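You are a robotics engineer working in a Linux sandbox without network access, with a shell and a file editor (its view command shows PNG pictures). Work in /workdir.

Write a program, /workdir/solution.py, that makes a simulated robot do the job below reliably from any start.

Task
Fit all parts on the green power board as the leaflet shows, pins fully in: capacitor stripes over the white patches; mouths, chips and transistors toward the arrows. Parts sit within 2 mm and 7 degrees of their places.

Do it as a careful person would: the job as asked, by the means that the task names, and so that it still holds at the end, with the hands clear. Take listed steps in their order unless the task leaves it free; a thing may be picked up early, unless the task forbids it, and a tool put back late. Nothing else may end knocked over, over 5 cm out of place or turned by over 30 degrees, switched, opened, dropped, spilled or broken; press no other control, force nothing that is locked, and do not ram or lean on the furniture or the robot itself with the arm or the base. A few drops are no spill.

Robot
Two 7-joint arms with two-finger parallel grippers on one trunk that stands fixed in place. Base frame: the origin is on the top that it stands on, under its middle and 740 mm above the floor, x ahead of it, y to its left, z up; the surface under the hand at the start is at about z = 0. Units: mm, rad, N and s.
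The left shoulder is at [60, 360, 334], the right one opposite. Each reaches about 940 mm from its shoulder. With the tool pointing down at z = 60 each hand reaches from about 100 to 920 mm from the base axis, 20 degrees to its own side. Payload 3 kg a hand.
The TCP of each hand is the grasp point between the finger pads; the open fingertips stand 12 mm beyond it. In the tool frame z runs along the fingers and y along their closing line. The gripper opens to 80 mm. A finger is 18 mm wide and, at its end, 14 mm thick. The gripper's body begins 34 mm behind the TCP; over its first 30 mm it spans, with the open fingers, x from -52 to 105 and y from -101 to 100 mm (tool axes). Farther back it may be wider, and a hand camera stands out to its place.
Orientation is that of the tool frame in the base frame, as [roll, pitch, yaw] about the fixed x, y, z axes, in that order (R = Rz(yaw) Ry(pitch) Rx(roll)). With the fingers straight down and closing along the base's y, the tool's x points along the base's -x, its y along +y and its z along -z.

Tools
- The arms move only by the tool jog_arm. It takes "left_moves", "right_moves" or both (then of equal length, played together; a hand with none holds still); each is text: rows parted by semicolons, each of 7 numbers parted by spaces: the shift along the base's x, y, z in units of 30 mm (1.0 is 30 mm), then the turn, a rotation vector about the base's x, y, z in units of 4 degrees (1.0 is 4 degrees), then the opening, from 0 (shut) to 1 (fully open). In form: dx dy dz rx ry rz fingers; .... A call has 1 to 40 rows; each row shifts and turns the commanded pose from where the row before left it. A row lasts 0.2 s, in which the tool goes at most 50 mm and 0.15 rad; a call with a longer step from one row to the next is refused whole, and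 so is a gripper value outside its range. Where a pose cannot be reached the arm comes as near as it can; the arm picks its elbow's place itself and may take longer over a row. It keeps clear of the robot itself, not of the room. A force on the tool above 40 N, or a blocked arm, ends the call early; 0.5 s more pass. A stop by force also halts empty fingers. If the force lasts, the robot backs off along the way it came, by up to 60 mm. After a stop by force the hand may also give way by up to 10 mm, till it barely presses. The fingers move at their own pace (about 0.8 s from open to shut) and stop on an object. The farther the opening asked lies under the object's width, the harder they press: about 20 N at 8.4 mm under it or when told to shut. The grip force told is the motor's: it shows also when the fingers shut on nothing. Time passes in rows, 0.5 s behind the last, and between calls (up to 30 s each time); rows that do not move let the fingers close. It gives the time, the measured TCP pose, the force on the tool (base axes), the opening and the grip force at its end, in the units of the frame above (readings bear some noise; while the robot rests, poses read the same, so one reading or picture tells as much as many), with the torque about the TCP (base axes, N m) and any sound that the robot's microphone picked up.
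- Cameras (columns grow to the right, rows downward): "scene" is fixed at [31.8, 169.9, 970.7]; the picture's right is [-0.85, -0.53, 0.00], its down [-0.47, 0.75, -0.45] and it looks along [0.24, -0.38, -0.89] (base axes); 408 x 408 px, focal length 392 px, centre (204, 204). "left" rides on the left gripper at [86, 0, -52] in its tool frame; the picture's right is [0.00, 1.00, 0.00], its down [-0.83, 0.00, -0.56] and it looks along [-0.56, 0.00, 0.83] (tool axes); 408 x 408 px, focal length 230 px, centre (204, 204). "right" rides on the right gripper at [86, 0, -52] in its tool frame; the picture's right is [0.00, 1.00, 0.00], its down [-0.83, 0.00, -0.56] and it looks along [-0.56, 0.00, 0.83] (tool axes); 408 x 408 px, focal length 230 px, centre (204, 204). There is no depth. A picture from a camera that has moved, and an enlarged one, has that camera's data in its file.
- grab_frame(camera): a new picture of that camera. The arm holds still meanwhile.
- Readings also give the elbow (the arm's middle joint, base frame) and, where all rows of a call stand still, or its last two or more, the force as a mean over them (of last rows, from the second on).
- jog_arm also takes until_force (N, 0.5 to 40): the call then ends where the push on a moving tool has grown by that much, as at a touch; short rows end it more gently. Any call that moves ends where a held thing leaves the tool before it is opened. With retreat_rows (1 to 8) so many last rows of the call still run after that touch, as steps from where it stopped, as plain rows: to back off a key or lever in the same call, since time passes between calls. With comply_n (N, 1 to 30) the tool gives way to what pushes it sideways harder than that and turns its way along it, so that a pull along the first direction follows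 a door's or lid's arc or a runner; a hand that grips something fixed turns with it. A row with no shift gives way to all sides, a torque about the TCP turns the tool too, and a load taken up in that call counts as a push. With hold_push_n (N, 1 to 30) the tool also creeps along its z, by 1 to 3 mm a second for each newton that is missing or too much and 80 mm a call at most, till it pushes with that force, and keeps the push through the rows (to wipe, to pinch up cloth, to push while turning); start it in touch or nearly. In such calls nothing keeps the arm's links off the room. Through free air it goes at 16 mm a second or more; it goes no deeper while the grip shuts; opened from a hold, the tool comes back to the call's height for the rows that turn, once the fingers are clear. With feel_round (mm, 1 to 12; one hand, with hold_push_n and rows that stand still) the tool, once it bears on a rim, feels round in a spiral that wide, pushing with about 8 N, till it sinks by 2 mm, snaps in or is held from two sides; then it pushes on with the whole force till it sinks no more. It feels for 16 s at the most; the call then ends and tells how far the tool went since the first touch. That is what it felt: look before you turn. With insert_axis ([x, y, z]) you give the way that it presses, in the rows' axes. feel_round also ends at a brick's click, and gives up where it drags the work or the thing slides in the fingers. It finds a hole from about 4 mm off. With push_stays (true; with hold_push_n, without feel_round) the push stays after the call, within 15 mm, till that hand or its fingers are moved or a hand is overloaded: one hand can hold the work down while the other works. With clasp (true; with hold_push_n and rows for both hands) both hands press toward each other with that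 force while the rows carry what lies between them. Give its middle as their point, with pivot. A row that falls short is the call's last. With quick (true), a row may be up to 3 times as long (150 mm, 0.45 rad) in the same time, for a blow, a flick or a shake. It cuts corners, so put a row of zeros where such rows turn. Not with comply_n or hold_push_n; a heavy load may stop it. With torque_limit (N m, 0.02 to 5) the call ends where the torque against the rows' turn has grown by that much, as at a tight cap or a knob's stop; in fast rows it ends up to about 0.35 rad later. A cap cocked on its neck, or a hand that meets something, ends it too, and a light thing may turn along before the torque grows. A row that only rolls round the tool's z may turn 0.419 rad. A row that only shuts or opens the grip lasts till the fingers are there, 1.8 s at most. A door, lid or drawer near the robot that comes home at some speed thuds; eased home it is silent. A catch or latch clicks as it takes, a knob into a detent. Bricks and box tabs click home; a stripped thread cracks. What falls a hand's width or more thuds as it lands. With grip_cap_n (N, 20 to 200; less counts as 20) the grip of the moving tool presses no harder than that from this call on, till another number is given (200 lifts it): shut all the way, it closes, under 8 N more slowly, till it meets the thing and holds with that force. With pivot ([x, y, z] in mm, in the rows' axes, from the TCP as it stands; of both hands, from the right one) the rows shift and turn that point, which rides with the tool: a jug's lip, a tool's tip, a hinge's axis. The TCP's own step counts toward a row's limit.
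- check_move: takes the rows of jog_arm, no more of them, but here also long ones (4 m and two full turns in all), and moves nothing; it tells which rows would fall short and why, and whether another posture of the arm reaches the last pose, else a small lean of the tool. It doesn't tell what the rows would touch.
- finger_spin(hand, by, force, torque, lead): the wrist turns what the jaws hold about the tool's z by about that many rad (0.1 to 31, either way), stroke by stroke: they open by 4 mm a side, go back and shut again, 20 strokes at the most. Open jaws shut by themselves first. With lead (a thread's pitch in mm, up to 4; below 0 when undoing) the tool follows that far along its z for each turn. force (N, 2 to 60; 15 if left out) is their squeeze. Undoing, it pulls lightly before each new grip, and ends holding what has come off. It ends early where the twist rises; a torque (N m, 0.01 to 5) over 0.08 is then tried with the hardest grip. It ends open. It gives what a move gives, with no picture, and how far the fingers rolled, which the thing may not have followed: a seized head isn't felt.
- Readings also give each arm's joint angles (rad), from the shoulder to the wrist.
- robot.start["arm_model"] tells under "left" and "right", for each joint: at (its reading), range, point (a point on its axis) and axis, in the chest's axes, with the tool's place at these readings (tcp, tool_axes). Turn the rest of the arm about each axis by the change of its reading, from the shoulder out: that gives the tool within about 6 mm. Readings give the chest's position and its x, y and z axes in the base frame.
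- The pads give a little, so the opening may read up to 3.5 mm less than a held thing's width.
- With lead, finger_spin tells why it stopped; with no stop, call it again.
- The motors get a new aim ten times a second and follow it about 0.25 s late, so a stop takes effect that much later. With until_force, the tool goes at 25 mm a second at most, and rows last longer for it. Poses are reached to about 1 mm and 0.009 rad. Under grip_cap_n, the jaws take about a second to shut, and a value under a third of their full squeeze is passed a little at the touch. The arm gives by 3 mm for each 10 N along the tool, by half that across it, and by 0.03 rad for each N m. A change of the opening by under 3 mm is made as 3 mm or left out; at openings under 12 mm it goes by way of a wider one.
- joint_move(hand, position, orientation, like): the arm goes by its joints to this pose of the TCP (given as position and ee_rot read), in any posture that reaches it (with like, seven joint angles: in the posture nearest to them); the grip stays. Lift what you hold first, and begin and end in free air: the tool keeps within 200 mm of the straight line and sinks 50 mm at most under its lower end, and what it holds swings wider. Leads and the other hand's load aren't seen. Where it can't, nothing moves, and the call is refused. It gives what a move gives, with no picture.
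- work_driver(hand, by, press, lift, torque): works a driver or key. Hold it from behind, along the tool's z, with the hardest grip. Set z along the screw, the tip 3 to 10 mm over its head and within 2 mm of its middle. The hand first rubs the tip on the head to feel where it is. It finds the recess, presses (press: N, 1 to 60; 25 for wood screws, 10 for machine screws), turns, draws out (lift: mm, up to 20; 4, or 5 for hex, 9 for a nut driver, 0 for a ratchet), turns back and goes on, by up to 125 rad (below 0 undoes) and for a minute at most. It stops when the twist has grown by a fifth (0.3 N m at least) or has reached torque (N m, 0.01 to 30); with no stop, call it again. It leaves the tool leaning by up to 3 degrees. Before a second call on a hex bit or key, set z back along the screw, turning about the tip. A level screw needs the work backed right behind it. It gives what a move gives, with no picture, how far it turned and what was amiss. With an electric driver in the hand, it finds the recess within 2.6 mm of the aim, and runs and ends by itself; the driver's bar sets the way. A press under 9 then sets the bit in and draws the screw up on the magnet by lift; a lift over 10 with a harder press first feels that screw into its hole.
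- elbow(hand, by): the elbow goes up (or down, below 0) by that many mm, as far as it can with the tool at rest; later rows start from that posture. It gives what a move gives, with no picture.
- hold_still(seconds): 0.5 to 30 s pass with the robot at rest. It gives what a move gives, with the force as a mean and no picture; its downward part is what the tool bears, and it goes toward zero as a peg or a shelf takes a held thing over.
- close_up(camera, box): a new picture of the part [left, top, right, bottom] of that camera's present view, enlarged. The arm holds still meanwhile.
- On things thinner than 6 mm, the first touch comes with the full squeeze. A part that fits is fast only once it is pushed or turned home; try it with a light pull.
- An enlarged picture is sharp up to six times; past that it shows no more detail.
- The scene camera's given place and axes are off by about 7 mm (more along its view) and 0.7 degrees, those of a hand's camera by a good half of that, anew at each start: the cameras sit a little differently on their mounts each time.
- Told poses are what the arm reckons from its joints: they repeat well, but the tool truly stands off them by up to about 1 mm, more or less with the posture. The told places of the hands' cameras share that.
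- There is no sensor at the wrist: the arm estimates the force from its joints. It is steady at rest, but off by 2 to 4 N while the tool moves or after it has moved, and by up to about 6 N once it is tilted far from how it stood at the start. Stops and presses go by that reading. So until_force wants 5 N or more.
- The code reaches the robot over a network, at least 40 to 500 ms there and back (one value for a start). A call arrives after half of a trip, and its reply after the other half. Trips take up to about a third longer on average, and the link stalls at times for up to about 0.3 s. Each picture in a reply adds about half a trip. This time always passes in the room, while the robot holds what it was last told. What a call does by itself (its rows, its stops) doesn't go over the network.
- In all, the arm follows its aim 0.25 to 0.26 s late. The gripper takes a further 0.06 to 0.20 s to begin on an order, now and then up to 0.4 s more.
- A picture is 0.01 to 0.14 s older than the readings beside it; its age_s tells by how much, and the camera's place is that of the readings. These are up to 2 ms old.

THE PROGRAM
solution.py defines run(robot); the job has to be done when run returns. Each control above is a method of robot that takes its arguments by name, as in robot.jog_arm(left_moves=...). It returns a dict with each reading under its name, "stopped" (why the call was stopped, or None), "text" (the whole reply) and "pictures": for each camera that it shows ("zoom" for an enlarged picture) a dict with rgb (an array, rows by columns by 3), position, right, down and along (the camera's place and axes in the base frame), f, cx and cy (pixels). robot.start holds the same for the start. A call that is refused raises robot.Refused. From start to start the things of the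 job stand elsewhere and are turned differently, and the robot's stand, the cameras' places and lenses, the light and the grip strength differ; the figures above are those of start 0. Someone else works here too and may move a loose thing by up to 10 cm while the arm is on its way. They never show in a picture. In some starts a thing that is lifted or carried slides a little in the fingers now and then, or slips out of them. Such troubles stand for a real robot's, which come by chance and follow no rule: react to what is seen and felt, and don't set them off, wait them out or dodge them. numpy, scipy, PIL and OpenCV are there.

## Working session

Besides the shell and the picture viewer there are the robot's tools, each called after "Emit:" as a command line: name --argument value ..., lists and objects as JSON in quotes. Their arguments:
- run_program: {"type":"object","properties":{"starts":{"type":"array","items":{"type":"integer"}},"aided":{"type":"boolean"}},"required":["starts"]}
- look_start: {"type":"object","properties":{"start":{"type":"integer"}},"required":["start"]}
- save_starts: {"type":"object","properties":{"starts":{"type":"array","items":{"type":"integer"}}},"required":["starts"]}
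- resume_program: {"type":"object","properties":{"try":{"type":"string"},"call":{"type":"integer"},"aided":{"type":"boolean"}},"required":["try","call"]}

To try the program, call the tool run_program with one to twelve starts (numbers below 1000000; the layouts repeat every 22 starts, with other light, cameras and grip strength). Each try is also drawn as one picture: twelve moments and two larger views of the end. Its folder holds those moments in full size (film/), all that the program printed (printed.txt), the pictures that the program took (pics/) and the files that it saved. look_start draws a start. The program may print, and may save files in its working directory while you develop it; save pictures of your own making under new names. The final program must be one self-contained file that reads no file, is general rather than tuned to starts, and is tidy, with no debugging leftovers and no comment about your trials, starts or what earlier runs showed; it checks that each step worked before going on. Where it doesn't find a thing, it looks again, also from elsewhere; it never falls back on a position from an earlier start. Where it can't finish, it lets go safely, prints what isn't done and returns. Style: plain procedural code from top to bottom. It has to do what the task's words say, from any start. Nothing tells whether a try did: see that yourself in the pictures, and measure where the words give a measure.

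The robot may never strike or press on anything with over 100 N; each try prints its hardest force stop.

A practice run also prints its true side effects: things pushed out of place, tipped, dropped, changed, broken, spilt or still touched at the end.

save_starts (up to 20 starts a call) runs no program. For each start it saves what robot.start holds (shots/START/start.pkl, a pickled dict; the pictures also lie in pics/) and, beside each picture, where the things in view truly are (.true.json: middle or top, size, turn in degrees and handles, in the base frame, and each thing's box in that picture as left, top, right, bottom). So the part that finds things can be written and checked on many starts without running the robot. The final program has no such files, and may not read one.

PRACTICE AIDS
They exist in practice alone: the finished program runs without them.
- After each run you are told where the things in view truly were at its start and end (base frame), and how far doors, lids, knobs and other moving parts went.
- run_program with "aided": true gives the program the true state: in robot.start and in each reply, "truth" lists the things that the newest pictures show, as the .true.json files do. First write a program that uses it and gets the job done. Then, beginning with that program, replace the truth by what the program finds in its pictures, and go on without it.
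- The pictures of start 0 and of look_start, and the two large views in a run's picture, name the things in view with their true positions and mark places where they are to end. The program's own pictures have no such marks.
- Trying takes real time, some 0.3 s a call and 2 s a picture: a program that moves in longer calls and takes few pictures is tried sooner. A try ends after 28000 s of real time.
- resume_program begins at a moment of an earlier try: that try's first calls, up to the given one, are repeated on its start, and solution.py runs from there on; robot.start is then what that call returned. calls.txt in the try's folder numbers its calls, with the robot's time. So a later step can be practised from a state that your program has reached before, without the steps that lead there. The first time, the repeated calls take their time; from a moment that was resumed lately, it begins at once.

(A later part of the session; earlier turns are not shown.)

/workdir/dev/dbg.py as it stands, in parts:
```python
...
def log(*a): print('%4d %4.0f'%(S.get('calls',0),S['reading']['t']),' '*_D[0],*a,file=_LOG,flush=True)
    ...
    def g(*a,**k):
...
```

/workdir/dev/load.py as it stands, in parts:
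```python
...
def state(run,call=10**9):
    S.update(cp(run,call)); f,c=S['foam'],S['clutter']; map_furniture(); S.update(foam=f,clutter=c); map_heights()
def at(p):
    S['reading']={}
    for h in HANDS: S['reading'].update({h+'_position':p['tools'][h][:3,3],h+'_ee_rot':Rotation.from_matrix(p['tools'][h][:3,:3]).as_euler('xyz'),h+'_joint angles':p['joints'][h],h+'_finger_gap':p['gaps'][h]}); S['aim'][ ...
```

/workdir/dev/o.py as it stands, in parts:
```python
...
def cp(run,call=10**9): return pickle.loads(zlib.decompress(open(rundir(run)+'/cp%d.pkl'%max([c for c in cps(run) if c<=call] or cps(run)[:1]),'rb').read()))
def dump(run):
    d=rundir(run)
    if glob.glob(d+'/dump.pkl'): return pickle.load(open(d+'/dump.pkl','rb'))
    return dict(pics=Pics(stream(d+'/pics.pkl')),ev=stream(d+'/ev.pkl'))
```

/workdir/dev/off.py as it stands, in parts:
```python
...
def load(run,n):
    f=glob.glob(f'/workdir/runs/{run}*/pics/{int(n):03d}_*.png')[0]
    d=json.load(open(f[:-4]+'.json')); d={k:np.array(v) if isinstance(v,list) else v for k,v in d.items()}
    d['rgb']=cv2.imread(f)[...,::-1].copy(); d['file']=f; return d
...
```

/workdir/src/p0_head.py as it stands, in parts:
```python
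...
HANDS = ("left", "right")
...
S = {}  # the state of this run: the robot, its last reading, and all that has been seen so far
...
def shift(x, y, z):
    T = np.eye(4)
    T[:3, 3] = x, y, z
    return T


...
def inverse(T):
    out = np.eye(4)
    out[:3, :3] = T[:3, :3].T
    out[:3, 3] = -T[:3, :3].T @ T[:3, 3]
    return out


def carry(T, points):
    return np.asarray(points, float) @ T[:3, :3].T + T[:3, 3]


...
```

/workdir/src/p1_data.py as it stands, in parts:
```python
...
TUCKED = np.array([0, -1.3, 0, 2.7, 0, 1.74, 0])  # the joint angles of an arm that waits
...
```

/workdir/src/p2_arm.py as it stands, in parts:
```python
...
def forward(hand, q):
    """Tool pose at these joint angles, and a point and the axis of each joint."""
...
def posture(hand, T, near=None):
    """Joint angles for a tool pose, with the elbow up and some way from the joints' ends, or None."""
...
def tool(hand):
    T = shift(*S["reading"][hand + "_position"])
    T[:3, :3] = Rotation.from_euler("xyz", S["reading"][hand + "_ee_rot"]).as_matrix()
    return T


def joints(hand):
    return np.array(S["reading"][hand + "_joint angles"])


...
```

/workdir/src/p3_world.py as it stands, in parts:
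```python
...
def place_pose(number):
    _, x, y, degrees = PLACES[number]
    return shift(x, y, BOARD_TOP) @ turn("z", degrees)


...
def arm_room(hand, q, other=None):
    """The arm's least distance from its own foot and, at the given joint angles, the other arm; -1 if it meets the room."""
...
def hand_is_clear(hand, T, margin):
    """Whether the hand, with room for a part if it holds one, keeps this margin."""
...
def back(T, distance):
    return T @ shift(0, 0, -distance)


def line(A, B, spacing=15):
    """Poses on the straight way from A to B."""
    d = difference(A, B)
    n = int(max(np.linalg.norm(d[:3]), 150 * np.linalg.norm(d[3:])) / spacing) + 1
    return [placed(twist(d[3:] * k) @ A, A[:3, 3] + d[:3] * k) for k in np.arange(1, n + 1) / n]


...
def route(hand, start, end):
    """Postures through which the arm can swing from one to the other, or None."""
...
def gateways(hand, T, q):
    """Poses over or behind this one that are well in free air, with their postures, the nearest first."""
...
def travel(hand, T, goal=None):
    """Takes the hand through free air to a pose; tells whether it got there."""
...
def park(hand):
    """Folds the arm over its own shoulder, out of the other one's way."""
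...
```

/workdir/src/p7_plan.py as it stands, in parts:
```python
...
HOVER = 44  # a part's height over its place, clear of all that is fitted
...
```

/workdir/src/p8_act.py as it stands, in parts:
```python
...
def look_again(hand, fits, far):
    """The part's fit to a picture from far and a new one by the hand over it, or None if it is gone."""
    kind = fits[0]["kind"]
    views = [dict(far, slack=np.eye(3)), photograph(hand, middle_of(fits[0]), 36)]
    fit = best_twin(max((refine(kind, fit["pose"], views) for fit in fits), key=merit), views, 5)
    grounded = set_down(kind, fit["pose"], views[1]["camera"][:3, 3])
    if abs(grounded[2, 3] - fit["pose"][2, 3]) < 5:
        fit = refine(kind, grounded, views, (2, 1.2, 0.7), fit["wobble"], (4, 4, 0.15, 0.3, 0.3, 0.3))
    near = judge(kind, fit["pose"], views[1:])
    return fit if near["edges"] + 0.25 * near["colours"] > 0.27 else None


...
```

```bash
cd /workdir && sed -n '/===== 0/,/===== 2/p' runs/025_start28/log.txt | cut -c1-170 | head -150
```

```text
  46  100  ===== 0 relay
  46  100  seating_grips 0 -> [159 {l seat w13 c0.0 -0.0 0.0 15.0 sl0 cl-0}]   
  46  100  --- locate relay
  48  106  examine <relay 441 -141 15 t6 s95 c0.55 e0.37 p0.00> -> [[4 <relay 440 -141 11 t0 s107 c0.72 e0.55 p0.00>] pic18] T:d1 dz-5 t0 p18-18 
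  48  106  choose_grip -> {l seat w29+10 c0.1 -0.0 -0.0 17.5 sl0 cl90}   
  54  119  look_again -> <relay 439 -142 15 t2 s256 c0.64 e0.48 p0.32> T:d1 dz0 t0 p19-19 
  54  119  choose_grip -> {l seat w29+10 c0.1 -0.0 -0.0 17.5 sl0 cl90}   
  58  125  take_hold -> True g28.3/79.9  
  68  147   follow l False M0.30  off [-1.4 -0.7 -0.6] F [0.8, -0.2, 1.0] left hand out of reach, approached as far as the arm can: row 17 (row 17: joint 7 at its end (1 
  70  149   measure_held [pic20 pic21 pic22] -> {l seat w29+10 c0.1 -0.2 -1.4 17.6 sl4 cl90}   
  70  149   own_fit -> <relay -1 -0 7 t176 s86 c0.38 e0.30 p0.82>   
  70  149  inspect -> {l seat w29+10 c0.1 -0.2 -1.4 17.6 sl4 cl90} g28.3/59.9 p20-22 
  76  166     STOP jog_arm sight_place stopped in row 1 (left hand): the held thing left the tool; the commanded pose is now the measured one [ 404. -143.   95.] [ 230. -
  76  166     LOST sight_place {'left': 'relay', 'right': None} [ 404. -143.   95.]
  76  166     follow l False M0.19  off [-0.2 -0.3 -0.2] F [1.2, -0.8, 0.0] 
  76  166    travel left (404 -142 95) -> False   
  78  167   sight_place -> (320 -140 22)  p23-23 
  78  167  set_in 0 -> False  p23-23 
  78  167  --- locate relay
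  80  169  scan (404 -143 95) -> None  p24-24 
  82  171  scan_board -> None  p25-25 
  84  179  examine <relay 406 -141 15 t4 s132 c0.55 e0.56 p0.00> -> [[4 <relay 405 -140 11 t0 s118 c0.70 e0.69 p0.00>] pic26] T:d1 dz-5 t0 p26-26 
  84  179  choose_grip -> {r move w29+6 c7.0 0.0 6.7 28.3 sl45 cl90}   
  90  190  look_again -> <relay 405 -141 15 t3 s239 c0.72 e0.68 p0.00> T:d1 dz0 t0 p27-27 
  90  190  choose_grip -> {r move w29+6 c6.4 0.0 4.3 29.0 sl30 cl90}   
  94  196  take_hold -> True g0.0/28.1  
 100  206  put_down -> None   
 100  206  --- locate relay
 102  207  examine <relay 440 -160 16 t0 s500 c1.00 e1.00 p0.00> -> [[4 <relay 441 -159 11 t0 s112 c0.73 e0.59 p0.00>] pic28] T:d1 dz-5 t0 p28-28 
 102  207  choose_grip -> {l seat w13+10 c0.0 -0.0 0.0 15.0 sl0 cl-0}   
 107  218  look_again -> <relay 440 -158 16 t1 s257 c0.74 e0.58 p0.00> T:d1 dz0 t0 p29-29 
 107  218  choose_grip -> {l seat w13+10 c0.0 -0.0 0.0 15.0 sl0 cl-0}   
 111  225  take_hold -> True g12.4/38.9  
 113  228     STOP jog_arm inspect stopped in row 1 (left hand): the held thing left the tool; the commanded pose is now the measured one [ 440. -159.  100.] [ 231. -360.
 113  228     LOST inspect {'left': 'relay', 'right': None} [ 440. -159.  100.]
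 113  228     follow l False M0.20  off [-0.  -0.5  0.3] F [0.1, -0.6, -0.6] 
 115  233   meet left -> None   
 115  233   meet left -> False   
 115  233   meet left -> False   
 115  233   meet left -> False   
 115  233  inspect -> None g0.0/38.9  
 115  233  --- locate relay
 117  236  scan (440 -159 100) -> None  p30-30 
 119  238  scan_board -> None  p31-31 
 121  246  examine <relay 441 -160 15 t1 s77 c0.48 e0.50 p0.00> -> [[4 <relay 441 -160 11 t0 s101 c0.65 e0.56 p0.00>] pic32] T:d0 dz-5 t0 p32-32 
 121  246  choose_grip -> {l seat w13+10 c0.0 -0.0 0.0 15.0 sl0 cl-0}   
 124  252  look_again -> <relay 441 -159 15 t1 s244 c0.71 e0.55 p0.00> T:d1 dz0 t0 p33-33 
 124  252  choose_grip -> {l seat w13+10 c0.0 -0.0 0.0 15.0 sl0 cl-0}   
 128  259  take_hold -> True g12.6/38.9  
 131  264     STOP joint_move inspect stopped (left hand): the held thing left the tool; the commanded pose is now the measured one [ 416. -135.  149.] [ 231. -360.  438.
 131  264     LOST inspect {'left': 'relay', 'right': None} [ 416. -135.  149.]
 131  264     SOUND heard: thud
 131  264    travel left (407 -0 163) -> False   
 131  264   meet left -> False   
 131  264   meet left -> False   
 131  264   meet left -> False   
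 131  264   meet left -> False   
 131  264  inspect -> None g0.0/38.9  
 131  264  --- locate relay
 133  266  scan (416 -135 149) -> None  p34-34 
 136  270  scan_board -> None  p35-35 
 138  277  examine <relay 405 -199 6 t95 s164 c0.88 e0.23 p0.00> -> [[4 <relay 405 -198 15 t126 s217 c0.81 e0.36 p0.65>] pic36] T:d3 dz-2 t132 p36-36 
 138  277  choose_grip -> {l slide w0+0 c9.0 -5.7 20.9 -0.1 sl118 cl75}   
 141  282  look_again -> <relay 402 -199 14 t133 s323 c0.75 e0.32 p0.41> T:d4 dz-3 t132 p37-37 
 141  282  choose_grip -> {l slide w0+0 c9.0 -5.9 20.8 -1.6 sl124 cl71}   
 144  286   follow l True M0.24 15 off [-0.7 -0.5  0.2] F [-0.9, -0.5, 1.1] 
 145  288   follow l False M0.21 9 off [ 1.9 -0.8  7.3] F [-1.1, -1.5, 1.8] 
 146  291   follow l True M0.26 20 off [-1.2  1.5 -0.3] F [-1.4, 0.0, -1.6] 
 147  293   follow l True M0.12  off [-0.7  1.2 -0.3] F [-1.2, -0.5, -1.0] 
 147  293  slide (396 -193 21) -> (443 -179 21)   
 147  293  --- locate relay
 149  295  examine <relay 449 -184 14 t133 s500 c1.00 e1.00 p0.00> -> [[4 <relay 406 -198 15 t118 s194 c0.82 e0.32 p0.29>] pic38] T:d1 dz-2 t132 p38-38 
 149  295  choose_grip -> {l slide w0+0 c9.0 -16.4 19.2 6.8 sl104 cl121}   
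 152  300  look_again -> <relay 403 -198 13 t132 s425 c0.79 e0.60 p0.67> T:d2 dz-3 t132 p39-39 
 152  300  choose_grip -> {r slide w0+0 c9.0 -5.7 21.3 1.4 sl120 cl90}   
 159  313  look_again -> <relay 402 -198 13 t130 s429 c0.82 e0.56 p0.68> T:d3 dz-4 t132 p40-40 
 159  313  choose_grip -> {r slide w0+0 c9.0 -5.2 21.0 1.3 sl120 cl79}   
 162  317   follow r True M0.25 15 off [ 0.1 -1.   0.3] F [-1.1, 1.5, 1.4] 
 163  319   follow r False M0.13 9 off [ 1.8 -0.1  7.8] F [0.3, -0.4, 2.1] 
 164  322   follow r True M0.38 20 off [-1.3 -0.5 -0.1] F [-2.7, -0.1, -0.7] 
 165  324   follow r True M0.33  off [-1.  -0.7 -0.5] F [-1.3, 0.9, -1.5] 
 165  324  slide (396 -194 20) -> (438 -169 20)   
 165  324  --- locate relay
 167  328  examine <relay 444 -174 13 t130 s500 c1.00 e1.00 p0.00> -> [[4 <relay 405 -201 6 t88 s167 c0.81 e0.39 p0.02>] pic41] T:d3 dz-12 t132 p41-41 
 167  328  choose_grip -> {l slide w0+0 c9.0 14.6 13.0 24.1 sl85 cl98}   
 173  340  look_again -> <relay 407 -198 14 t94 s282 c0.70 e0.26 p0.56> T:d2 dz-4 t132 p42-42 
 173  340  choose_grip -> {l slide w0+0 c9.0 -2.5 18.2 10.4 sl94 cl-84}   
 178  347  look_again -> <relay 406 -199 17 t83 s239 c0.58 e0.32 p0.10> T:d2 dz-2 t132 p43-43 
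 178  347  choose_grip -> {l slide w0+0 c9.0 6.5 13.1 22.3 sl67 cl-86}   
 181  352   follow l True M0.34 15 off [-0.   0.1  0.4] F [-1.6, 1.7, -0.2] 
 182  354   follow l False M0.18 9 off [ 2.3 -0.4  6.6] F [-0.2, 0.4, 1.4] 
 183  358   follow l True M0.28 20 off [-0.9  0.4 -1.1] F [-1.7, 0.3, 0.9] 
 184  360   follow l True M0.19  off [-0.9  0.3 -1.3] F [-1.2, 1.2, -0.4] 
 184  360  slide (396 -195 15) -> (431 -160 15)   
 184  360  --- locate relay
 186  361  examine <relay 441 -164 17 t83 s500 c1.00 e1.00 p0.00> -> [[4 <relay 406 -202 6 t85 s186 c0.89 e0.28 p0.01>] pic44] T:d3 dz-11 t134 p44-44 
 186  361  choose_grip -> {r slide w0+0 c9.0 8.5 11.9 33.0 sl68 cl-89}   
 192  373  look_again -> <relay 407 -200 13 t136 s464 c0.85 e0.60 p0.55> T:d2 dz-3 t134 p45-45 
 192  373  choose_grip -> {r slide w0+0 c9.0 -3.0 20.7 1.6 sl118 cl-92}   
 195  377   follow r True M0.35 15 off [-0.1 -0.6 -0.2] F [-1.1, 1.3, 0.9] 
 196  380   follow r False M0.18 9 off [ 2.1 -0.3  3.4] F [0.1, 1.0, 0.7] 
 197  382   follow r True M0.28 20 off [-0.5  0.1  0. ] F [-1.7, -0.2, -0.3] 
 198  384   follow r True M0.17  off [-0.8 -0.5  0.1] F [-1.5, -0.3, -2.3] 
 198  384  slide (401 -196 20) -> (431 -178 20)   
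 198  384  --- locate relay
 200  385  examine <relay 437 -182 13 t136 s500 c1.00 e1.00 p0.00> -> [[4 <relay 405 -201 6 t84 s178 c0.87 e0.34 p0.03>] pic46] T:d1 dz-11 t136 p46-46 
 200  385  choose_grip -> {l slide w0+0 c9.0 14.5 12.6 25.6 sl80 cl109}   
 206  397  look_again -> <relay 406 -202 13 t107 s319 c0.72 e0.31 p0.38> T:d2 dz-3 t136 p47-47 
 206  397  choose_grip -> None   
 206  397  --- locate relay
 209  405  examine <relay 406 -202 13 t107 s500 c1.00 e1.00 p0.00> -> [[4 <relay 406 -201 12 t138 s246 c0.87 e0.58 p0.59>] pic48] T:d1 dz-3 t136 p48-48 
 209  405  choose_grip -> {r slide w0+0 c9.0 2.0 18.9 4.2 sl106 cl-105}   
 215  418  look_again -> <relay 406 -200 13 t138 s482 c0.86 e0.58 p0.58> T:d1 dz-3 t136 p49-49 
 215  418  choose_grip -> {l slide w0+0 c9.0 -7.2 13.3 -8.9 sl138 cl-91}   
 222  430  look_again -> <relay 408 -201 13 t138 s344 c0.79 e0.58 p0.41> T:d3 dz-3 t136 p50-50 
 222  430  choose_grip -> {l slide w0+0 c9.0 -7.2 13.2 -8.9 sl138 cl-91}   
 225  434   follow l True M0.30 15 off [0.1 0.  0.6] F [-0.6, -1.5, 3.6] 
 226  436   follow l False M0.26 9 off [-0.4 -0.3  6.3] F [-0.1, -1.0, 0.6] 
 227  438   follow l True M0.30 20 off [ 0.7 -0.3  0.3] F [-2.8, -0.2, 0.3] 
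 228  440   follow l True M0.18  off [ 0.7 -0.3  0.4] F [-1.4, -0.2, -0.6] 
 228  440  slide (401 -197 21) -> (432 -180 21)   
 228  440  --- locate relay
 230  442  examine <relay 439 -184 13 t138 s500 c1.00 e1.00 p0.00> -> [[4 <relay 413 -199 6 t90 s179 c0.77 e0.43 p0.66>] pic51] T:d2 dz-1 t90 p51-51 
 230  442  choose_grip -> {r slide w0+0 c9.0 1.1 -18.3 11.1 sl90 cl90}   
 236  454  look_again -> <relay 412 -199 7 t94 s338 c0.71 e0.54 p0.70> T:d1 dz-0 t90 p52-52 
 236  454  choose_grip -> {r slide w0+0 c9.0 -1.2 18.3 10.5 sl94 cl-90}   
 239  458   follow r True M0.18 15 off [-0.3 -0.4 -0.5] F [-1.3, 0.8, 1.5] 
 240  461   follow r False M0.28 9 off [0.9 0.1 3.4] F [-0.7, 2.3, 1.0] 
 241  464   follow r True M0.29 20 off [-0.9 -0.2 -0.4] F [-2.0, 1.1, -1.1] 
 242  465   follow r True M0.10  off [-1.  -0.4  0.2] F [-0.6, 1.2, -0.1] 
 242  465  slide (401 -199 7) -> (436 -163 7)   
 242  465  --- locate relay
 244  467  examine <relay 447 -164 7 t94 s500 c1.00 e1.00 p0.00> -> [[4 <relay 413 -198 6 t94 s214 c0.81 e0.62 p0.83>] pic53] T:d2 dz0 t90 p53-53 
 244  467  choose_grip -> {r slide w0+0 c9.0 -1.4 18.3 10.4 sl94 cl142}   
 248  475  look_again -> <relay 413 -199 7 t92 s387 c0.77 e0.49 p0.72> T:d2 dz1 t90 p54-54 
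 248  475  choose_grip -> {r slide w0+0 c9.0 -1.4 18.3 10.7 sl92 cl131}   
 251  479   follow r True M0.20 15 off [-0.  -0.3 -0.9] F [-1.0, 0.5, 1.7] 
 252  481   follow r False M0.10 9 off [ 0.4 -0.2  3.4] F [-1.3, 0.8, 1.0] 
 253  484   follow r True M0.52 20 off [-0.5  0.1 -0.3] F [-1.3, 2.3, 0.1] 
 254  486   follow r True M0.28  off [-0.7 -0.3  0.6] F [0.6, 1.3, -1.6] 
 254  486  slide (402 -198 7) -> (450 -211 7)   
 254  486  --- locate relay
 256  488  examine <relay 461 -211 7 t92 s500 c1.00 e1.00 p0.00> -> [[4 <relay 414 -198 6 t90 s205 c0.74 e0.50 p0.92>] pic55] T:d1 dz-1 t90 p55-55 
 256  488  choose_grip -> {l slide w0+0 c9.0 -0.8 18.3 11.2 sl90 cl89}   
 262  501  look_again -> <relay 415 -199 6 t90 s362 c0.70 e0.46 p0.69> T:d2 dz-1 t90 p56-56 
 262  501  choose_grip -> {r slide w0+0 c9.0 -1.3 18.3 11.2 sl90 cl-89}   
 269  514  look_again -> <relay 415 -199 6 t92 s380 c0.65 e0.45 p0.89> T:d2 dz-0 t90 p57-57 
 269  514  choose_grip -> {r slide w0+0 c9.0 -1.1 18.3 10.9 sl92 cl-92}   
 272  518   follow r True M0.17 15 off [-0.4 -0.2 -0.7] F [-0.2, 1.6, 2.3] 
 273  520   follow r False M0.15 9 off [0.5 0.3 3.5] F [-0.9, 1.8, 1.6] 
```

```bash
cd /workdir && cat > dev/l.py <<'EOF'
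import sys,re,glob
# l.py run:part[:from:count] ...
for a in sys.argv[1:]:
    run,part,*r=a.split(':'); lo=int(r[0]) if r else 0; cnt=int(r[1]) if len(r)>1 else 30
    L=open(glob.glob('/workdir/runs/%s/log.txt'%(run if '_' in run else sorted(glob.glob('/workdir/runs/*_start'+run))[-1].split('/')[-1]))[0]).read().split('\n'); on=False; out=[]
    for l in L:
        if '===== ' in l: on=l.split('===== ')[1].split()[0]==part
        if not on or re.search(r'--- locate|own_fit|seating_grips|  meet |follow . True|SOUND|scan|LOST|has_slipped -> False|sight_place ->|foam_shift|inspect -> \{',l): continue
        if 'follow' in l and 'foam' not in l and ('joint 7' in l or l.rstrip().endswith(']')): continue
        l=re.sub(r'^\s*(\d+)\s+\d+',r'\1',l); l=re.sub(r' +',' ',l)
        l=re.sub(r'examine <[^>]*> -> \[\[4 ','EX ',l); l=re.sub(r'\] pic\d+\]','',l); l=re.sub(r'(p\d+)-\d+',r'\1',l); l=re.sub(r'<[a-z ]+ (?=[-\d])','<',l)
        for x,y in (('choose_grip ->','G'),('look_again ->','LA'),('take_hold ->','TH'),('measure_held','MH'),('put_down -> None','PD'),('the commanded pose is now the measured one',''),('-> ',''),('stopped',''),('the held thing left the tool','LOST'),('False','F'),('True','T'),('hand over','HO'),('examine','EX'),('-0.0','0'),('0.0','0'),('pic','')): l=l.replace(x,y)
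        l=re.sub(r'(\{\S+ \S+ \S+ c[\d.]+) [-\d.]+ [-\d.]+ ([-\d]+)\.?\d*',r'\1 z\2',l)
        l=l.strip()[:120]
        if out and re.sub(r'^\d+','',out[-1])==re.sub(r'^\d+','',l): continue
        out.append(l)
    print('##',a,len(out)); print(' | '.join(out[lo:lo+cnt]))
EOF
python3 dev/l.py 24:9:0:36 29:3:0:22 30:9:0:8 29:18:0:8 31:11:0:10 31:4:0:14; grep -h STOP runs/025_start23/log.txt runs/025_start31/log.txt | grep -v "left the tool" | cut -c1-230 | awk 'NR%16==1'
```

```text
## 24:9:0:36 113
1305 ===== 9 small capacitor | 1307 EX <463 10 8 t90 s165 c0.91 e0.52 p0.93> T:d3 dz-0 t90 p252 | 1307 G {r HO w16+10 c1.5 z-1 sl100 cl-0} | 1312 LA <464 10 8 t92 s304 c0.83 e0.51 p0.93> T:d2 dz-0 t90 p253 | 1312 G {r HO w16+10 c1.5 z-1 sl100 cl-0} | 1316 TH T g20.9/14.6 | 1323 MH [254 255] {r HO w16+10 c1.5 z-0 sl100 cl-7} | 1326 TH T g14.8/14.6 | 1328 hand_over {l seat w16 c0.6 z27 sl0 cl30} g14.8/23.5 p254 | 1336 MH [256 257 258] {l seat w16 c0.6 z27 sl2 cl31} | 1337 travel left (315 -175 105) F | 1337 travel left (301 -152 105) F | 1337 travel left (286 -130 105) F | 1337 travel left (272 -107 105) F | 1337 travel left (272 -107 93) F | 1337 set_in 9 F | 1337 travel left (362 119 159) F | 1337 travel left (410 119 159) F | 1337 travel left (410 119 160) F | 1337 travel left (410 119 159) F | 1337 inspect None g14.8/60.5 | 1337 travel left (439 -0 77) F | 1337 travel left (199 -1 77) F | 1337 travel left (199 -60 77) F | 1337 travel left (499 -1 77) F | 1340 PD cpu11 | 1340 travel left (442 165 229) F | 1340 travel left (467 141 229) F | 1340 travel left (230 360 438) F | 1341 park left F | 1341 travel left (230 360 438) F | 1342 park left F | 1344 EX <415 34 12 t89 s80 c0.54 e0.33 p07> T:d2 dz1 t66 p259 | 1344 G {r HO w16+6 c2.1 z0 sl90 cl-30} | 1344 travel left (230 360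 438) F | 1345 park left F
## 29:3:0:22 167
311 ===== 3 fuse holder | 313 EX <484 -345 6 t92 s134 c0.56 e0.47 p0.97> T:d4 dz0 t90 p67 | 313 G {r moveR w26+10 c4.0 z6 sl92 cl-98} | 318 LA <484 -345 6 t92 s262 c0.57 e0.40 p0.97> T:d4 dz0 t90 p68 | 318 G {r moveR w19+10 c3.8 z8 sl92 cl63} | 322 TH T g60.1/16.2 | 330 PD | 333 EX <440 -40 6 t91 s109 c0.42 e0.44 p0.94> T:d4 dz-0 t90 p69 | 333 G {r HO w32+6 c2.9 z-4 sl100 cl90} | 337 LA None T:d4 dz-0 t90 p70 | 340 EX <204 -200 6 t90 s28 c0.91 e0.11 p00> None T:d284 dz-0 t90 p71 | 342 EX <439 -40 6 t91 s138 c0.58 e0.49 p0.95> T:d4 dz0 t90 p72 | 342 G {r HO w32+6 c3.3 z-3 sl110 cl-90} | 346 LA None T:d4 dz0 t90 p73 | 349 EX <467 8 8 t90 s163 c0.91 e0.49 p0.96> T:d4 dz-0 t90 p74 | 349 G {l move w16+10 c4.2 z12 sl90 cl-0} | 355 LA <469 7 8 t89 s328 c0.88 e0.52 p0.93> T:d2 dz-0 t90 p75 | 355 G {l move w16+10 c4.3 z12 sl90 cl-0} | 359 TH T g14.6/38.2 | 365 PD | 365 make_room (439 -40 6) None p74 | 368 EX <441 -42 6 t93 s196 c0.94 e0.60 p0.91> T:d2 dz0 t90 p76
## 30:9:0:8 100
1113 ===== 9 small capacitor | 1115 EX <572 14 8 t90 s149 c0.90 e0.40 p0.87> T:d2 dz-0 t90 p253 | 1115 G None | 1115 make_room (572 14 8) None | 1117 EX <572 14 8 t90 s150 c0.90 e0.41 p0.89> T:d2 dz-0 t90 p254 | 1117 G None | 1117 make_room (572 14 8) None | 1119 EX <572 14 8 t90 s149 c0.90 e0.41 p0.82> T:d2 dz-0 t90 p255
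## 29:18:0:8 257
3541 ===== 18 heat sink | 3545 EX <357 -8 39 t90 s160 c1.00 e0.49 p0.25> p729 | 3545 G {l move w13+10 c4.4 z32 sl75 cl180} | 3550 LA <357 -10 41 t79 s305 c0.92 e0.28 p00> p731 | 3550 G {r HO w13+10 c2.9 z0 sl90 cl-0} | 3556 LA <356 -8 40 t100 s306 c0.67 e0.35 p0.37> p732 | 3556 G {r HO w13+10 c2.1 z0 sl90 cl180} | 3561 LA <356 -9 40 t98 s332 c0.90 e0.32 p0.32> p733
## 31:11:0:10 135
1404 ===== 11 small capacitor | 1407 EX <511 498 8 t90 s142 c0.87 e0.35 p0.95> T:d4 dz-0 t90 p209 | 1407 G None | 1410 EX <-97 481 8 t90 s2 c0.42 e0.30 p00> None T:d517 dz-24 t0 p210 | 1413 EX <511 497 8 t90 s153 c0.90 e0.42 p0.95> T:d3 dz-0 t90 p211 | 1413 G None | 1415 EX <510 498 8 t90 s141 c0.88 e0.33 p0.95> T:d3 dz-0 t90 p212 | 1415 G None | 1417 EX <439 508 13 t90 s112 c0.41 e0.32 p03> T:d216 dz-0 t90 p213 | 1417 G {l slide w0+0 c9.0 z14 sl90 cl-30}
## 31:4:0:14 188
407 ===== 4 orange terminal | 409 EX <623 -176 7 t86 s181 c0.89 e0.68 p0.89> T:d2 dz-0 t90 p94 | 409 G None | 411 EX <623 -175 7 t87 s181 c0.89 e0.67 p0.93> T:d2 dz-0 t90 p95 | 411 G None | 413 EX <623 -175 7 t87 s182 c0.89 e0.68 p0.91> T:d2 dz-0 t90 p96 | 413 G None | 415 EX <547 -217 4 t94 s260 c0.53 e0.43 p0.96> T:d3 dz0 t97 p97 | 415 G {r moveR w38+10 c4.1 z13 sl94 cl-152} | 420 LA <547 -218 3 t97 s637 c0.70 e0.53 p0.94> T:d3 dz-1 t97 p98 | 420 G {l moveR w43+10 c7.7 z17 sl58 cl-88} | 427 LA <547 -216 3 t96 s594 c0.61 e0.50 p0.94> T:d2 dz-1 t97 p99 | 427 G {l moveR w43+10 c6.7 z17 sl58 cl-89} | 431 TH T g36.7/47.2
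 170  358      STOP joint_move scan stopped (right hand): the arm was blocked (forearm on something outside); the commanded pose is now the measur [231. 359. 437.] [ 191. -204.  374.]
2968 5519  RESULT 9 False 997s examine16 put_down11 LOST2 STOP30 travel26
1012 2278     STOP joint_move put_down stopped (right hand): the arm was blocked; the commanded pose is now the measured one [194.  25. 823.] [ 382. -147.  494.]
```

```bash
cd /workdir && for s in 22 23 25 28 29 31; do grep -h STOP runs/025_start$s/log.txt | grep -v "left the tool\|RESULT\|END" | sed 's/; the commanded[^[]*/ /; s/stopped //; s/  */ /g' | awk -v s=$s '{k=$4 $5 $6 $7 $8 $9 $10 $11 $12 $13; if (c[k]++<2) print s, $0}' | cut -c1-190; done; python3 - <<'EOF'
import pickle,json,glob
f=sorted(glob.glob('/workdir/shots/9/pics/*scene*.true.json'))[0]
J=json.load(open(f)); J=J if isinstance(J,list) else J.get('things',J)
for x in J:
    if x['name'] not in('small capacitor','large capacitor','drum inductor','heat sink','yellow film capacitor'): print(x['name'],x.get('centre'),x.get('size'),end='; ')
EOF
```

```text
22  432 832 STOP joint_move examine (left hand): the force on the tool passed its limit at 40 N (the readings are from after the stop); th [540. -92. 150.] [ 230. -360. 437.]
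23  170 358 STOP joint_move scan (right hand): the arm was blocked (forearm on something outside) [231. 359. 437.] [ 191. -204. 374.]
23  171 361 STOP joint_move scan (right hand): the arm was blocked (hand on something outside) [231. 359. 437.] [ 157. -194. 361.]
23 1839 3269 STOP joint_move scan (right hand): the arm was blocked (forearm on something outside) [230. 360. 437.] [ 192. -205. 374.]
23 1956 3561 STOP joint_move examine (right hand): the arm was blocked (forearm on something outside) [230. 359. 438.] [ 186. -229. 483.]
23 1957 3563 STOP joint_move examine (right hand): the arm was blocked (forearm on something outside) [230. 359. 438.] [ 174. -216. 481.]
25 2255 4131 STOP jog_arm take_hold in row 1 (left hand): the force on the tool passed its limit at 40 N (the readings are from after the [ 444. -197. 24.] [ 231. -360. 438.]
28 1786 3090 STOP joint_move sight_place (left hand): the force on the tool passed its limit at 40 N (the readings are from after the stop); th [544. 84. 127.] [ 231. -360. 438.]
29 1660 3576 STOP jog_arm put_down in row 20 (left hand): the force on the tool passed its limit at 40 N (the readings are from after the [411. 119. 87.] [ 230. -360. 438.]
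31  624 1417 STOP joint_move put_down (right hand): the arm was blocked [185. -3. 799.] [ 384. -139. 494.]
31  673 1526 STOP joint_move put_down (right hand): the force on the tool passed its limit at 40 N (the readings are from after the stop); t [186. 0. 802.] [ 384. -142. 496.]
31  675 1532 STOP joint_move put_down (right hand): the arm was blocked [186. 0. 802.] [ 374. -182. 541.]
31  721 1634 STOP joint_move put_down (right hand): the arm was blocked [187. 3. 804.] [ 387. -122. 495.]
31  723 1640 STOP joint_move put_down (right hand): the arm was blocked (forearm on something outside) [188. 3. 804.] [ 355. -224. 528.]
31  769 1741 STOP joint_move put_down (right hand): the arm was blocked [189. 7. 807.] [ 384. -147. 494.]
31  818 1849 STOP joint_move put_down (right hand): the arm was blocked [190. 10. 810.] [ 382. -141. 493.]
31  867 1957 STOP joint_move put_down (right hand): the force on the tool passed its limit at 40 N (the readings are from after the stop); t [191. 14. 814.] [ 382. -142. 494.]
31  869 1963 STOP joint_move put_down (right hand): the arm was blocked [191. 14. 814.] [ 378. -163. 548.]
31  915 2063 STOP joint_move put_down (right hand): the arm was blocked [192. 17. 816.] [ 382. -147. 493.]
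31  917 2069 STOP joint_move put_down (right hand): the arm was blocked [192. 17. 816.] [ 378. -167. 549.]
31  963 2170 STOP joint_move put_down (right hand): the arm was blocked (forearm on something outside) [192. 21. 819.] [ 384. -144. 494.]
31 1012 2278 STOP joint_move put_down (right hand): the arm was blocked [194. 25. 823.] [ 382. -147. 494.]
31 1014 2284 STOP joint_move put_down (right hand): the arm was blocked [194. 25. 823.] [ 376. -169. 548.]
31 1053 2366 STOP joint_move inspect (right hand): the arm was blocked (forearm on something outside) [409. 309. 153.] [ 414. -192. 433.]
31 1247 2753 STOP joint_move None (right hand): the arm was blocked [230. 361. 437.] [ 310. -205. 511.]
31 1509 3358 STOP joint_move None (right hand): the arm was blocked [231. 360. 438.] [ 272. -153. 334.]
31 1510 3359 STOP jog_arm None in row 2 (right hand): the arm was blocked (forearm on something outside) [230. 360. 438.] [ 271. -152. 346.]
31 1511 3361 STOP joint_move None (right hand): the arm was blocked (forearm on something outside) [231. 360. 438.] [ 271. -154. 346.]
31 1512 3362 STOP joint_move None (right hand): the arm was blocked (forearm on something outside) [231. 360. 438.] [ 272. -155. 346.]
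31 1513 3365 STOP jog_arm None in row 2 (right hand): the arm was blocked (forearm on something outside) [231. 360. 438.] [ 271. -154. 360.]
31 1528 3396 STOP joint_move inspect (right hand): the arm was blocked [410. 356. 155.] [ 389. -256. 455.]
31 1529 3399 STOP jog_arm inspect in row 2 (right hand): the arm was blocked [410. 357. 155.] [ 382. -261. 453.]
fuse holder [314.0, -105.0, 6.0] [32.0, 12.0, 22.0]; blue relay [142.0, 462.0, 13.0] [29.0, 13.0, 26.0]; orange terminal [621.0, -174.0, 7.0] [16.0, 13.0, 24.0]; ring choke [450.0, 84.0, 17.0] [28.0, 18.0, 33.0]; red control card [549.0, -216.0, 4.0] [38.0, 10.0, 38.0]; 
```

View /workdir/runs/025_start31/film.png

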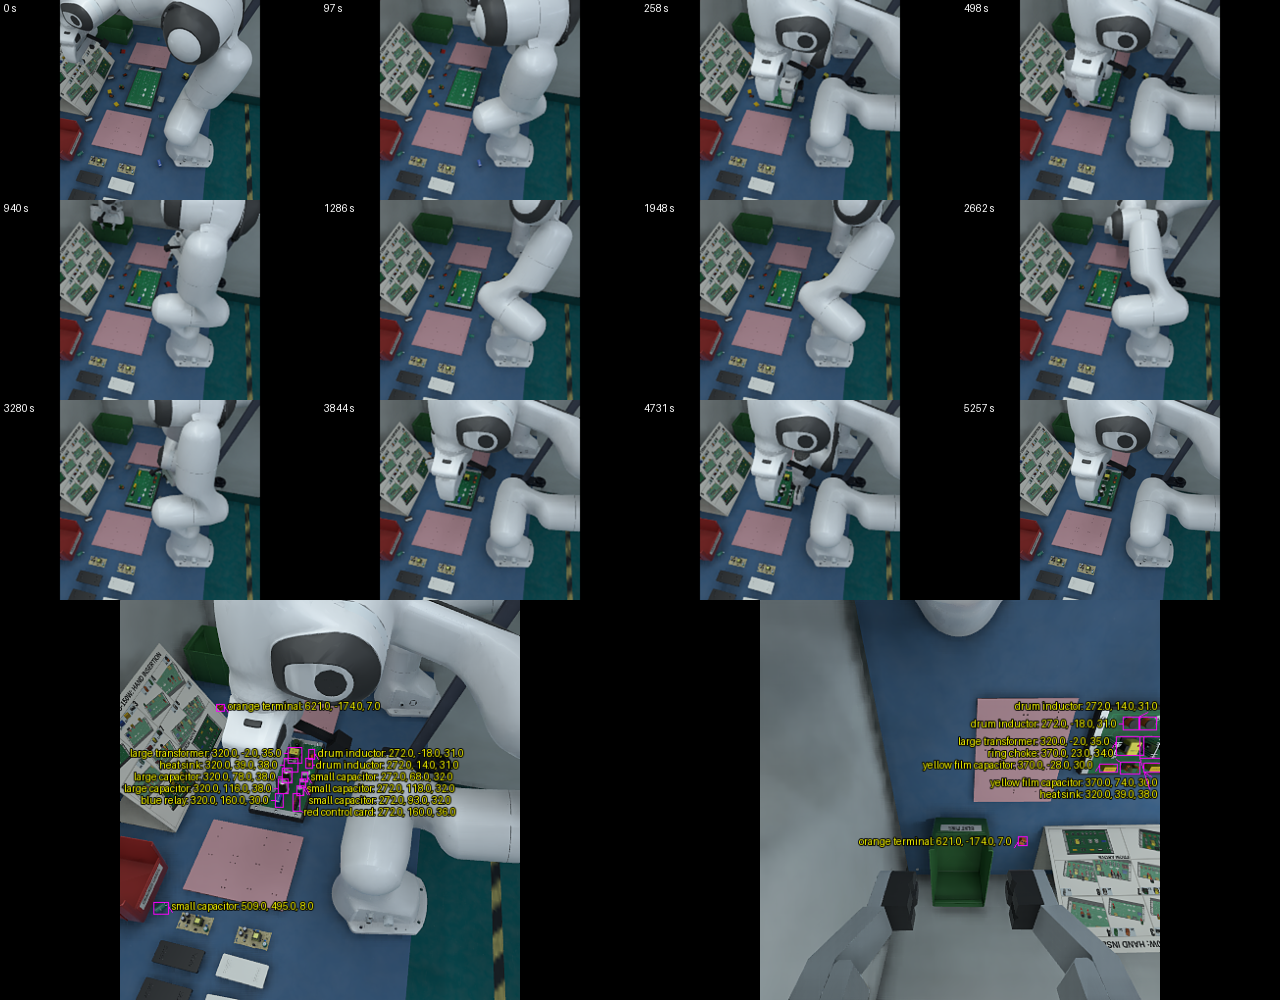

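```bash
cd /workdir && cat > dev/fake.py <<'EOF'
exec(open('/workdir/dev/load.py').read())
TRACE=[]
def setq(h,q):
    T=forward(h,q)[0]; S['reading'].update({h+'_position':T[:3,3],h+'_ee_rot':Rotation.from_matrix(T[:3,:3]).as_euler('xyz'),h+'_joint angles':np.array(q)}); S['aim'][h]=T
def follow(hand,poses,step=42.,**o):
    for T in poses:
        for P in line(S['aim'][hand],T):
            q=posture(hand,P,joints(hand))
            if q is None or np.abs(q-joints(hand)).max()>1: TRACE.append(('fail',hand)); return False
            setq(hand,q)
    TRACE.append(('line',hand,joints(hand))); return True
def swing(hand,end): TRACE.append(('swing',hand,joints(hand),end)); setq(hand,end); return True
def load(run,pic,held=None):
    D=dump(run); p=D['pics'][pic]; state(run,p['call']); at(p); S['held']={h:None for h in HANDS}; S['opening']=dict(p['gaps']); TRACE.clear()
    if held: S['held'][held]='x'
    return D,p
def bf(p): return carry(inverse(S['board']),p).round()
EOF
cat > /tmp/t1.py <<'EOF'
exec(open('/workdir/dev/fake.py').read())
print(np.round(cp('025_start24')['arms']['left']['range'].T,2))
D,p=load('025_start24',258,'left')
print(joints('left'),joints('right'))
follow('right',[back(S['aim']['right'],110)]); print(park('right'))
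ex=gateways('left',S['aim']['left'],joints('left')); print('exits',len(ex),bf(tool('left')[:3,3]), [posture('left',shift(0,0,d)@tool('left'),joints('left')) is None for d in (0,30,60)], hand_is_clear('left',shift(0,0,-15)@tool('left'),20))
print(travel('left',forward('left',TUCKED)[0],TUCKED))
D=dump('025_start28'); n=max(i for i,p in enumerate(list.__iter__(D['pics'])) if p['call']<1786)
D,p=load('025_start28',n,'left'); print(p['tag'],p['call'],joints('left'),bf(tool('left')[:3,3]))
EOF
python3 /tmp/t1.py; awk '$1>=1775 && $1<=1790' runs/025_start28/log.txt | cut -c1-150; awk '$1>=425 && $1<=433' runs/025_start22/log.txt | cut -c1-150;  awk '$1>=612 && $1<=624' runs/025_start31/log.txt | cut -c1-130 | head -14
```

```text
[[-2.86 -1.73 -2.86  0.1  -2.86 -0.58 -3.65]
 [ 2.86  1.73  2.86  3.04  2.86  3.12  2.08]]
[-0.07  0.11  0.3   2.68  1.66  1.13  2.07] [ 0.61  0.15  0.28  2.4   1.    0.34 -1.6 ]
True
exits 0 [-256.   90.  159.] [True, True, True] False
False
inspect 1783 [-0.87  0.87  1.24  2.68 -0.63 -0.08 -3.43] [-258.   90.  173.]
1776 3069  hand_over -> {l seat w34 c0.2 -0.0 -0.0 35.0 sl0 cl90} g33.3/42.1 p356-357 
1784 3082   measure_held [pic358 pic359 pic360] -> {l seat w34 c0.2 -0.2 -1.2 36.3 sl1 cl89}   
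1784 3082   own_fit -> <heat si -1 -0 18 t180 s56 c0.14 e0.29 p0.76>   
1784 3082  inspect -> {l seat w34 c0.2 -0.2 -1.2 36.3 sl1 cl89} g33.1/60.1 p358-360 
1786 3090     STOP joint_move sight_place stopped (left hand): the force on the tool passed its limit at 40 N (the readings are from after the stop); 
1786 3090    travel left (319 -370 114) -> False   
 425  809   put_down -> None   
 425  809  make_room (520 -12 6) -> None  p87-88 
 425  809  --- locate fuse holder
 427  810  scan (373 -111 116) -> None  p89-89 
 429  814  scan_board -> None  p90-90 cpu9
 431  825  examine <fuse ho 520 -12 6 t91 s500 c1.00 e1.00 p0.00> -> [[4 <fuse ho 521 -11 6 t92 s183 c0.89 e0.54 p0.89>] pic91] T:d3 dz0 t90 p91-91 
 431  825  choose_grip -> None   
 432  832      STOP joint_move examine stopped (left hand): the force on the tool passed its limit at 40 N (the readings are from after the stop); th 
 432  832     travel left (485 -151 153) -> False   
 614 1394  take_hold -> True g47.7/23.4  
 615 1396     travel left (230 360 438) -> False   
 616 1398     follow l False M0.32 20 off [  0.2   0.3 -59.2] F [-0.5, -1.0, -0.7] left hand out of reach, approached as far as th
 616 1398     travel left (230 360 438) -> False   
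 616 1398    park left -> False   
 618 1403     travel left (230 360 438) -> False   
 619 1404     follow l False M0.28 20 off [  0.2   0.2 -60.2] F [0.1, -2.1, -0.5] left hand out of reach, approached as far as the
 619 1404     travel left (230 360 438) -> False   
 619 1404    park left -> False   
 621 1410    travel left (396 416 180) -> False   
 621 1410   meet right -> False   
 621 1410  hand_over -> {r hand over w24+10 c1.6 -0.0 -9.0 6.8 sl110 cl90} g47.7/23.4  
 621 1410    travel left (230 360 438) -> False   
 622 1411    follow l False M0.22 20 off [  0.4   0.7 -59.6] F [0.4, -2.3, -0.4] left hand out of reach, approached as far as the 
```

```bash
cd /workdir && cat > /tmp/t2.py <<'EOF'
exec(open('/workdir/dev/fake.py').read())
def showpath():
    for t in TRACE:
        if t[0]=='swing':
            print(' swing',t[1],t[2],t[3]); print('   ',[tuple(forward(t[1],q)[0][:3,3].round().astype(int).tolist()) for q in np.linspace(t[2],t[3],7)])
        else: print(' ',t[0],t[1],tool(t[1])[:3,3].round() if t[0]=='fail' else forward(t[1],t[2])[0][:3,3].round())
D,p=load('025_start28',360,'left'); follow('right',[back(S['aim']['right'],110)]); park('right'); TRACE.clear()
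e=[e for e in D['ev'] if e[0]=='inspect' and e[4]==1784][0]; g=e[2]
place=S['board of']['left']@place_pose(18); hover=shift(0,0,HOVER)@place@g['pose']; aside=(place[:3,3]-(hover@S['mount']['left'])[:3,3])*[1,1,0]
for sh in (.9,.6,.3): 
    T=shift(*aside*sh+[0,0,12])@hover
    if abs(T[1,3]+370)<6: print(T[:3,3],travel('left',T)); showpath()
D,p=load('025_start22',91); print(p['hand'],joints('left'),tool('left')[:3,3])
import collections
C=collections.defaultdict(list)
for s in (22,24,25,28,29,30,31):
    state('025_start%d'%s)
    for p in list(list.__iter__(dump('025_start%d'%s)['pics']))[::3]:
        h=p['hand']; q=posture(h,p['tools'][h])
        C[p['tag']].append(9 if q is None else np.abs(q-p['joints'][h]).max())
for k,v in C.items(): print(k,len(v),np.percentile(v,[50,75,90,97]).round(2))
EOF
python3 /tmp/t2.py; grep -n "park left -> False" runs/025_start31/log.txt | head -1; python3 dev/l.py 31:4:14:16; grep -c REFUSED runs/025_*/log.txt | tr '\n' ' '; grep -h REFUSED runs/025_*/log.txt | sed 's/.*\]//' | sort | uniq -c
```

```text
[ 318.57 -370.39  114.07] True
 swing left [-0.87  0.87  1.24  2.68 -0.63 -0.08 -3.43] [ 0.18  0.08  0.62  2.31 -0.36  1.15 -3.16]
    [(410, 21, 173), (392, 28, 113), (386, 47, 80), (392, 68, 75), (402, 81, 98), (408, 84, 144), (404, 78, 207)]
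 swing left [ 0.18  0.08  0.62  2.31 -0.36  1.15 -3.16] [ 1.23  1.01  0.    1.05  0.01  1.09 -0.36]
    [(404, 78, 207), (419, -8, 209), (426, -89, 203), (423, -166, 187), (406, -238, 164), (373, -307, 139), (319, -370, 114)]
left [0.64 0.74 0.03 1.39 0.03 1.36 0.12] [574.4 -47.7 153.2]
None 7 [0.02 0.02 0.02 0.02]
calibrate 21 [0.04 0.08 0.29 0.29]
scan 265 [0.03 0.06 0.16 0.23]
examine 618 [0.03 0.06 0.14 0.3 ]
look_again 283 [0.03 0.06 0.19 0.5 ]
hand_over 119 [0.04 0.07 0.09 0.12]
inspect 230 [0.09 0.12 0.24 0.26]
has_slipped 87 [0.04 0.06 0.25 0.49]
sight_place 48 [0.03 0.04 0.28 0.43]
confirm 48 [0.04 0.07 0.31 0.37]
scan_board 16 [0.02 0.03 0.09 0.11]
check_board 28 [0.05 0.1  0.18 0.2 ]
foam_follows 3 [0.56 1.04 1.33 1.46]
206: 440  933    park left -> False   
## 31:4:14:16 188
439 PD | 439 make_room (623 -175 7) None p97 | 439 travel left (568 -207 157) F | 439 travel left (559 -175 157) F | 439 travel left (230 360 438) F | 440 park left F | 440 travel left (230 360 438) F | 441 park left F | 443 EX <623 -175 7 t87 s184 c0.90 e0.70 p0.91> T:d2 dz-0 t90 p100 | 443 G None | 443 make_room (623 -175 7) None | 443 travel left (230 360 438) F | 444 park left F | 445 travel left (230 360 438) F | 446 park left F | 448 EX <623 -175 7 t87 s181 c0.90 e0.68 p0.87> T:d2 dz-0 t90 p101
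runs/025_start22/log.txt:229 runs/025_start23/log.txt:5 runs/025_start24/log.txt:1 runs/025_start25/log.txt:20 runs/025_start26/log.txt:1 runs/025_start27/log.txt:2 runs/025_start28/log.txt:26 runs/025_start29/log.txt:8 runs/025_start30/log.txt:12 runs/025_start31/log.txt:4 runs/025_start32/log.txt:1       1   22   49    REFUSED jog_arm None 0 1.00125 is not a number from 0 to 1
      1   28   58      REFUSED jog_arm None 0 1.00125 is not a number from 0 to 1
      1   36   79      REFUSED jog_arm None 0 1.00125 is not a number from 0 to 1
    306  it found no way there; nothing moved
```

```bash
cd /workdir && cat > /tmp/t3.py <<'EOF'
exec(open('/workdir/dev/fake.py').read())
D,p=load('025_start31',100); h='left'
print(joints('left'),joints('right'),tool(h)[:3,3],arm_room(h,joints(h),joints('right')),arm_room(h,TUCKED,joints('right')))
print(len(gateways(h,S['aim'][h],joints(h))),len(gateways(h,forward(h,TUCKED)[0],TUCKED)), route(h,joints(h),TUCKED))
q=joints(h); print([ (hand_is_clear(h,forward(h,x)[0],20),round(arm_room(h,x,joints('right')))) for x in np.linspace(q,TUCKED,8)])
D,p=load('025_start23',max(i for i,p in enumerate(list.__iter__(dump('025_start23')['pics'])) if p['call']<170)); print(p['call'],p['hand'],joints('right'),tool('right')[:3,3],bf([0,-360,0]))
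EOF
python3 /tmp/t3.py; awk '$1>=166 && $1<=172' runs/025_start23/log.txt | cut -c1-120; grep -h REFUSED runs/025_start2[258]/log.txt runs/025_start30/log.txt | sed 's/.*joint_move//; s/it found.*//' | sort | uniq -c | sort -rn | head -12
```

```text
[ 1.41 -0.01  0.06  2.54 -0.64  1.03 -0.6 ] [0.05 0.32 0.1  2.14 0.51 0.69 1.33] [177.2 -15.2 173.7] -1 102.72584860413937
0 6 None
[(np.False_, -1), (np.True_, 158), (np.True_, 205), (np.True_, 192), (np.True_, 165), (np.True_, 142), (np.True_, 120), (np.True_, 103)]
168 right [-0.27 -0.47 -0.03  2.53 -0.27  1.33 -0.71] [ 377.3 -504.5  327.6] [ 323. -320.    0.]
 168  352   scan (320 -537 0) -> None  p52-52 
 170  358      STOP joint_move scan stopped (right hand): the arm was blocked (forearm on something outside); the comman
 170  358     travel right (-66 -284 328) -> False   
 171  361      STOP joint_move scan stopped (right hand): the arm was blocked (hand on something outside); the commanded
 171  361     travel right (-24 -291 307) -> False   
     20  left [ 214. -416.   98.] 
     11  left [ 201. -345.   59.] 
      7  left [ 216. -310.  201.] 
      7  left [ 201. -349.   59.] 
      5  left [ 202. -349.   59.] 
      5  left [ 201. -346.   59.] 
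      4  left [ 217. -310.  201.] 
      4  left [ 215. -416.   98.] 
      4  left [ 208. -351.   88.] 
      4  left [ 208. -350.   88.] 
      4  left [ 206. -317.  181.] 
      3  left [ 214. -415.   98.] 
```

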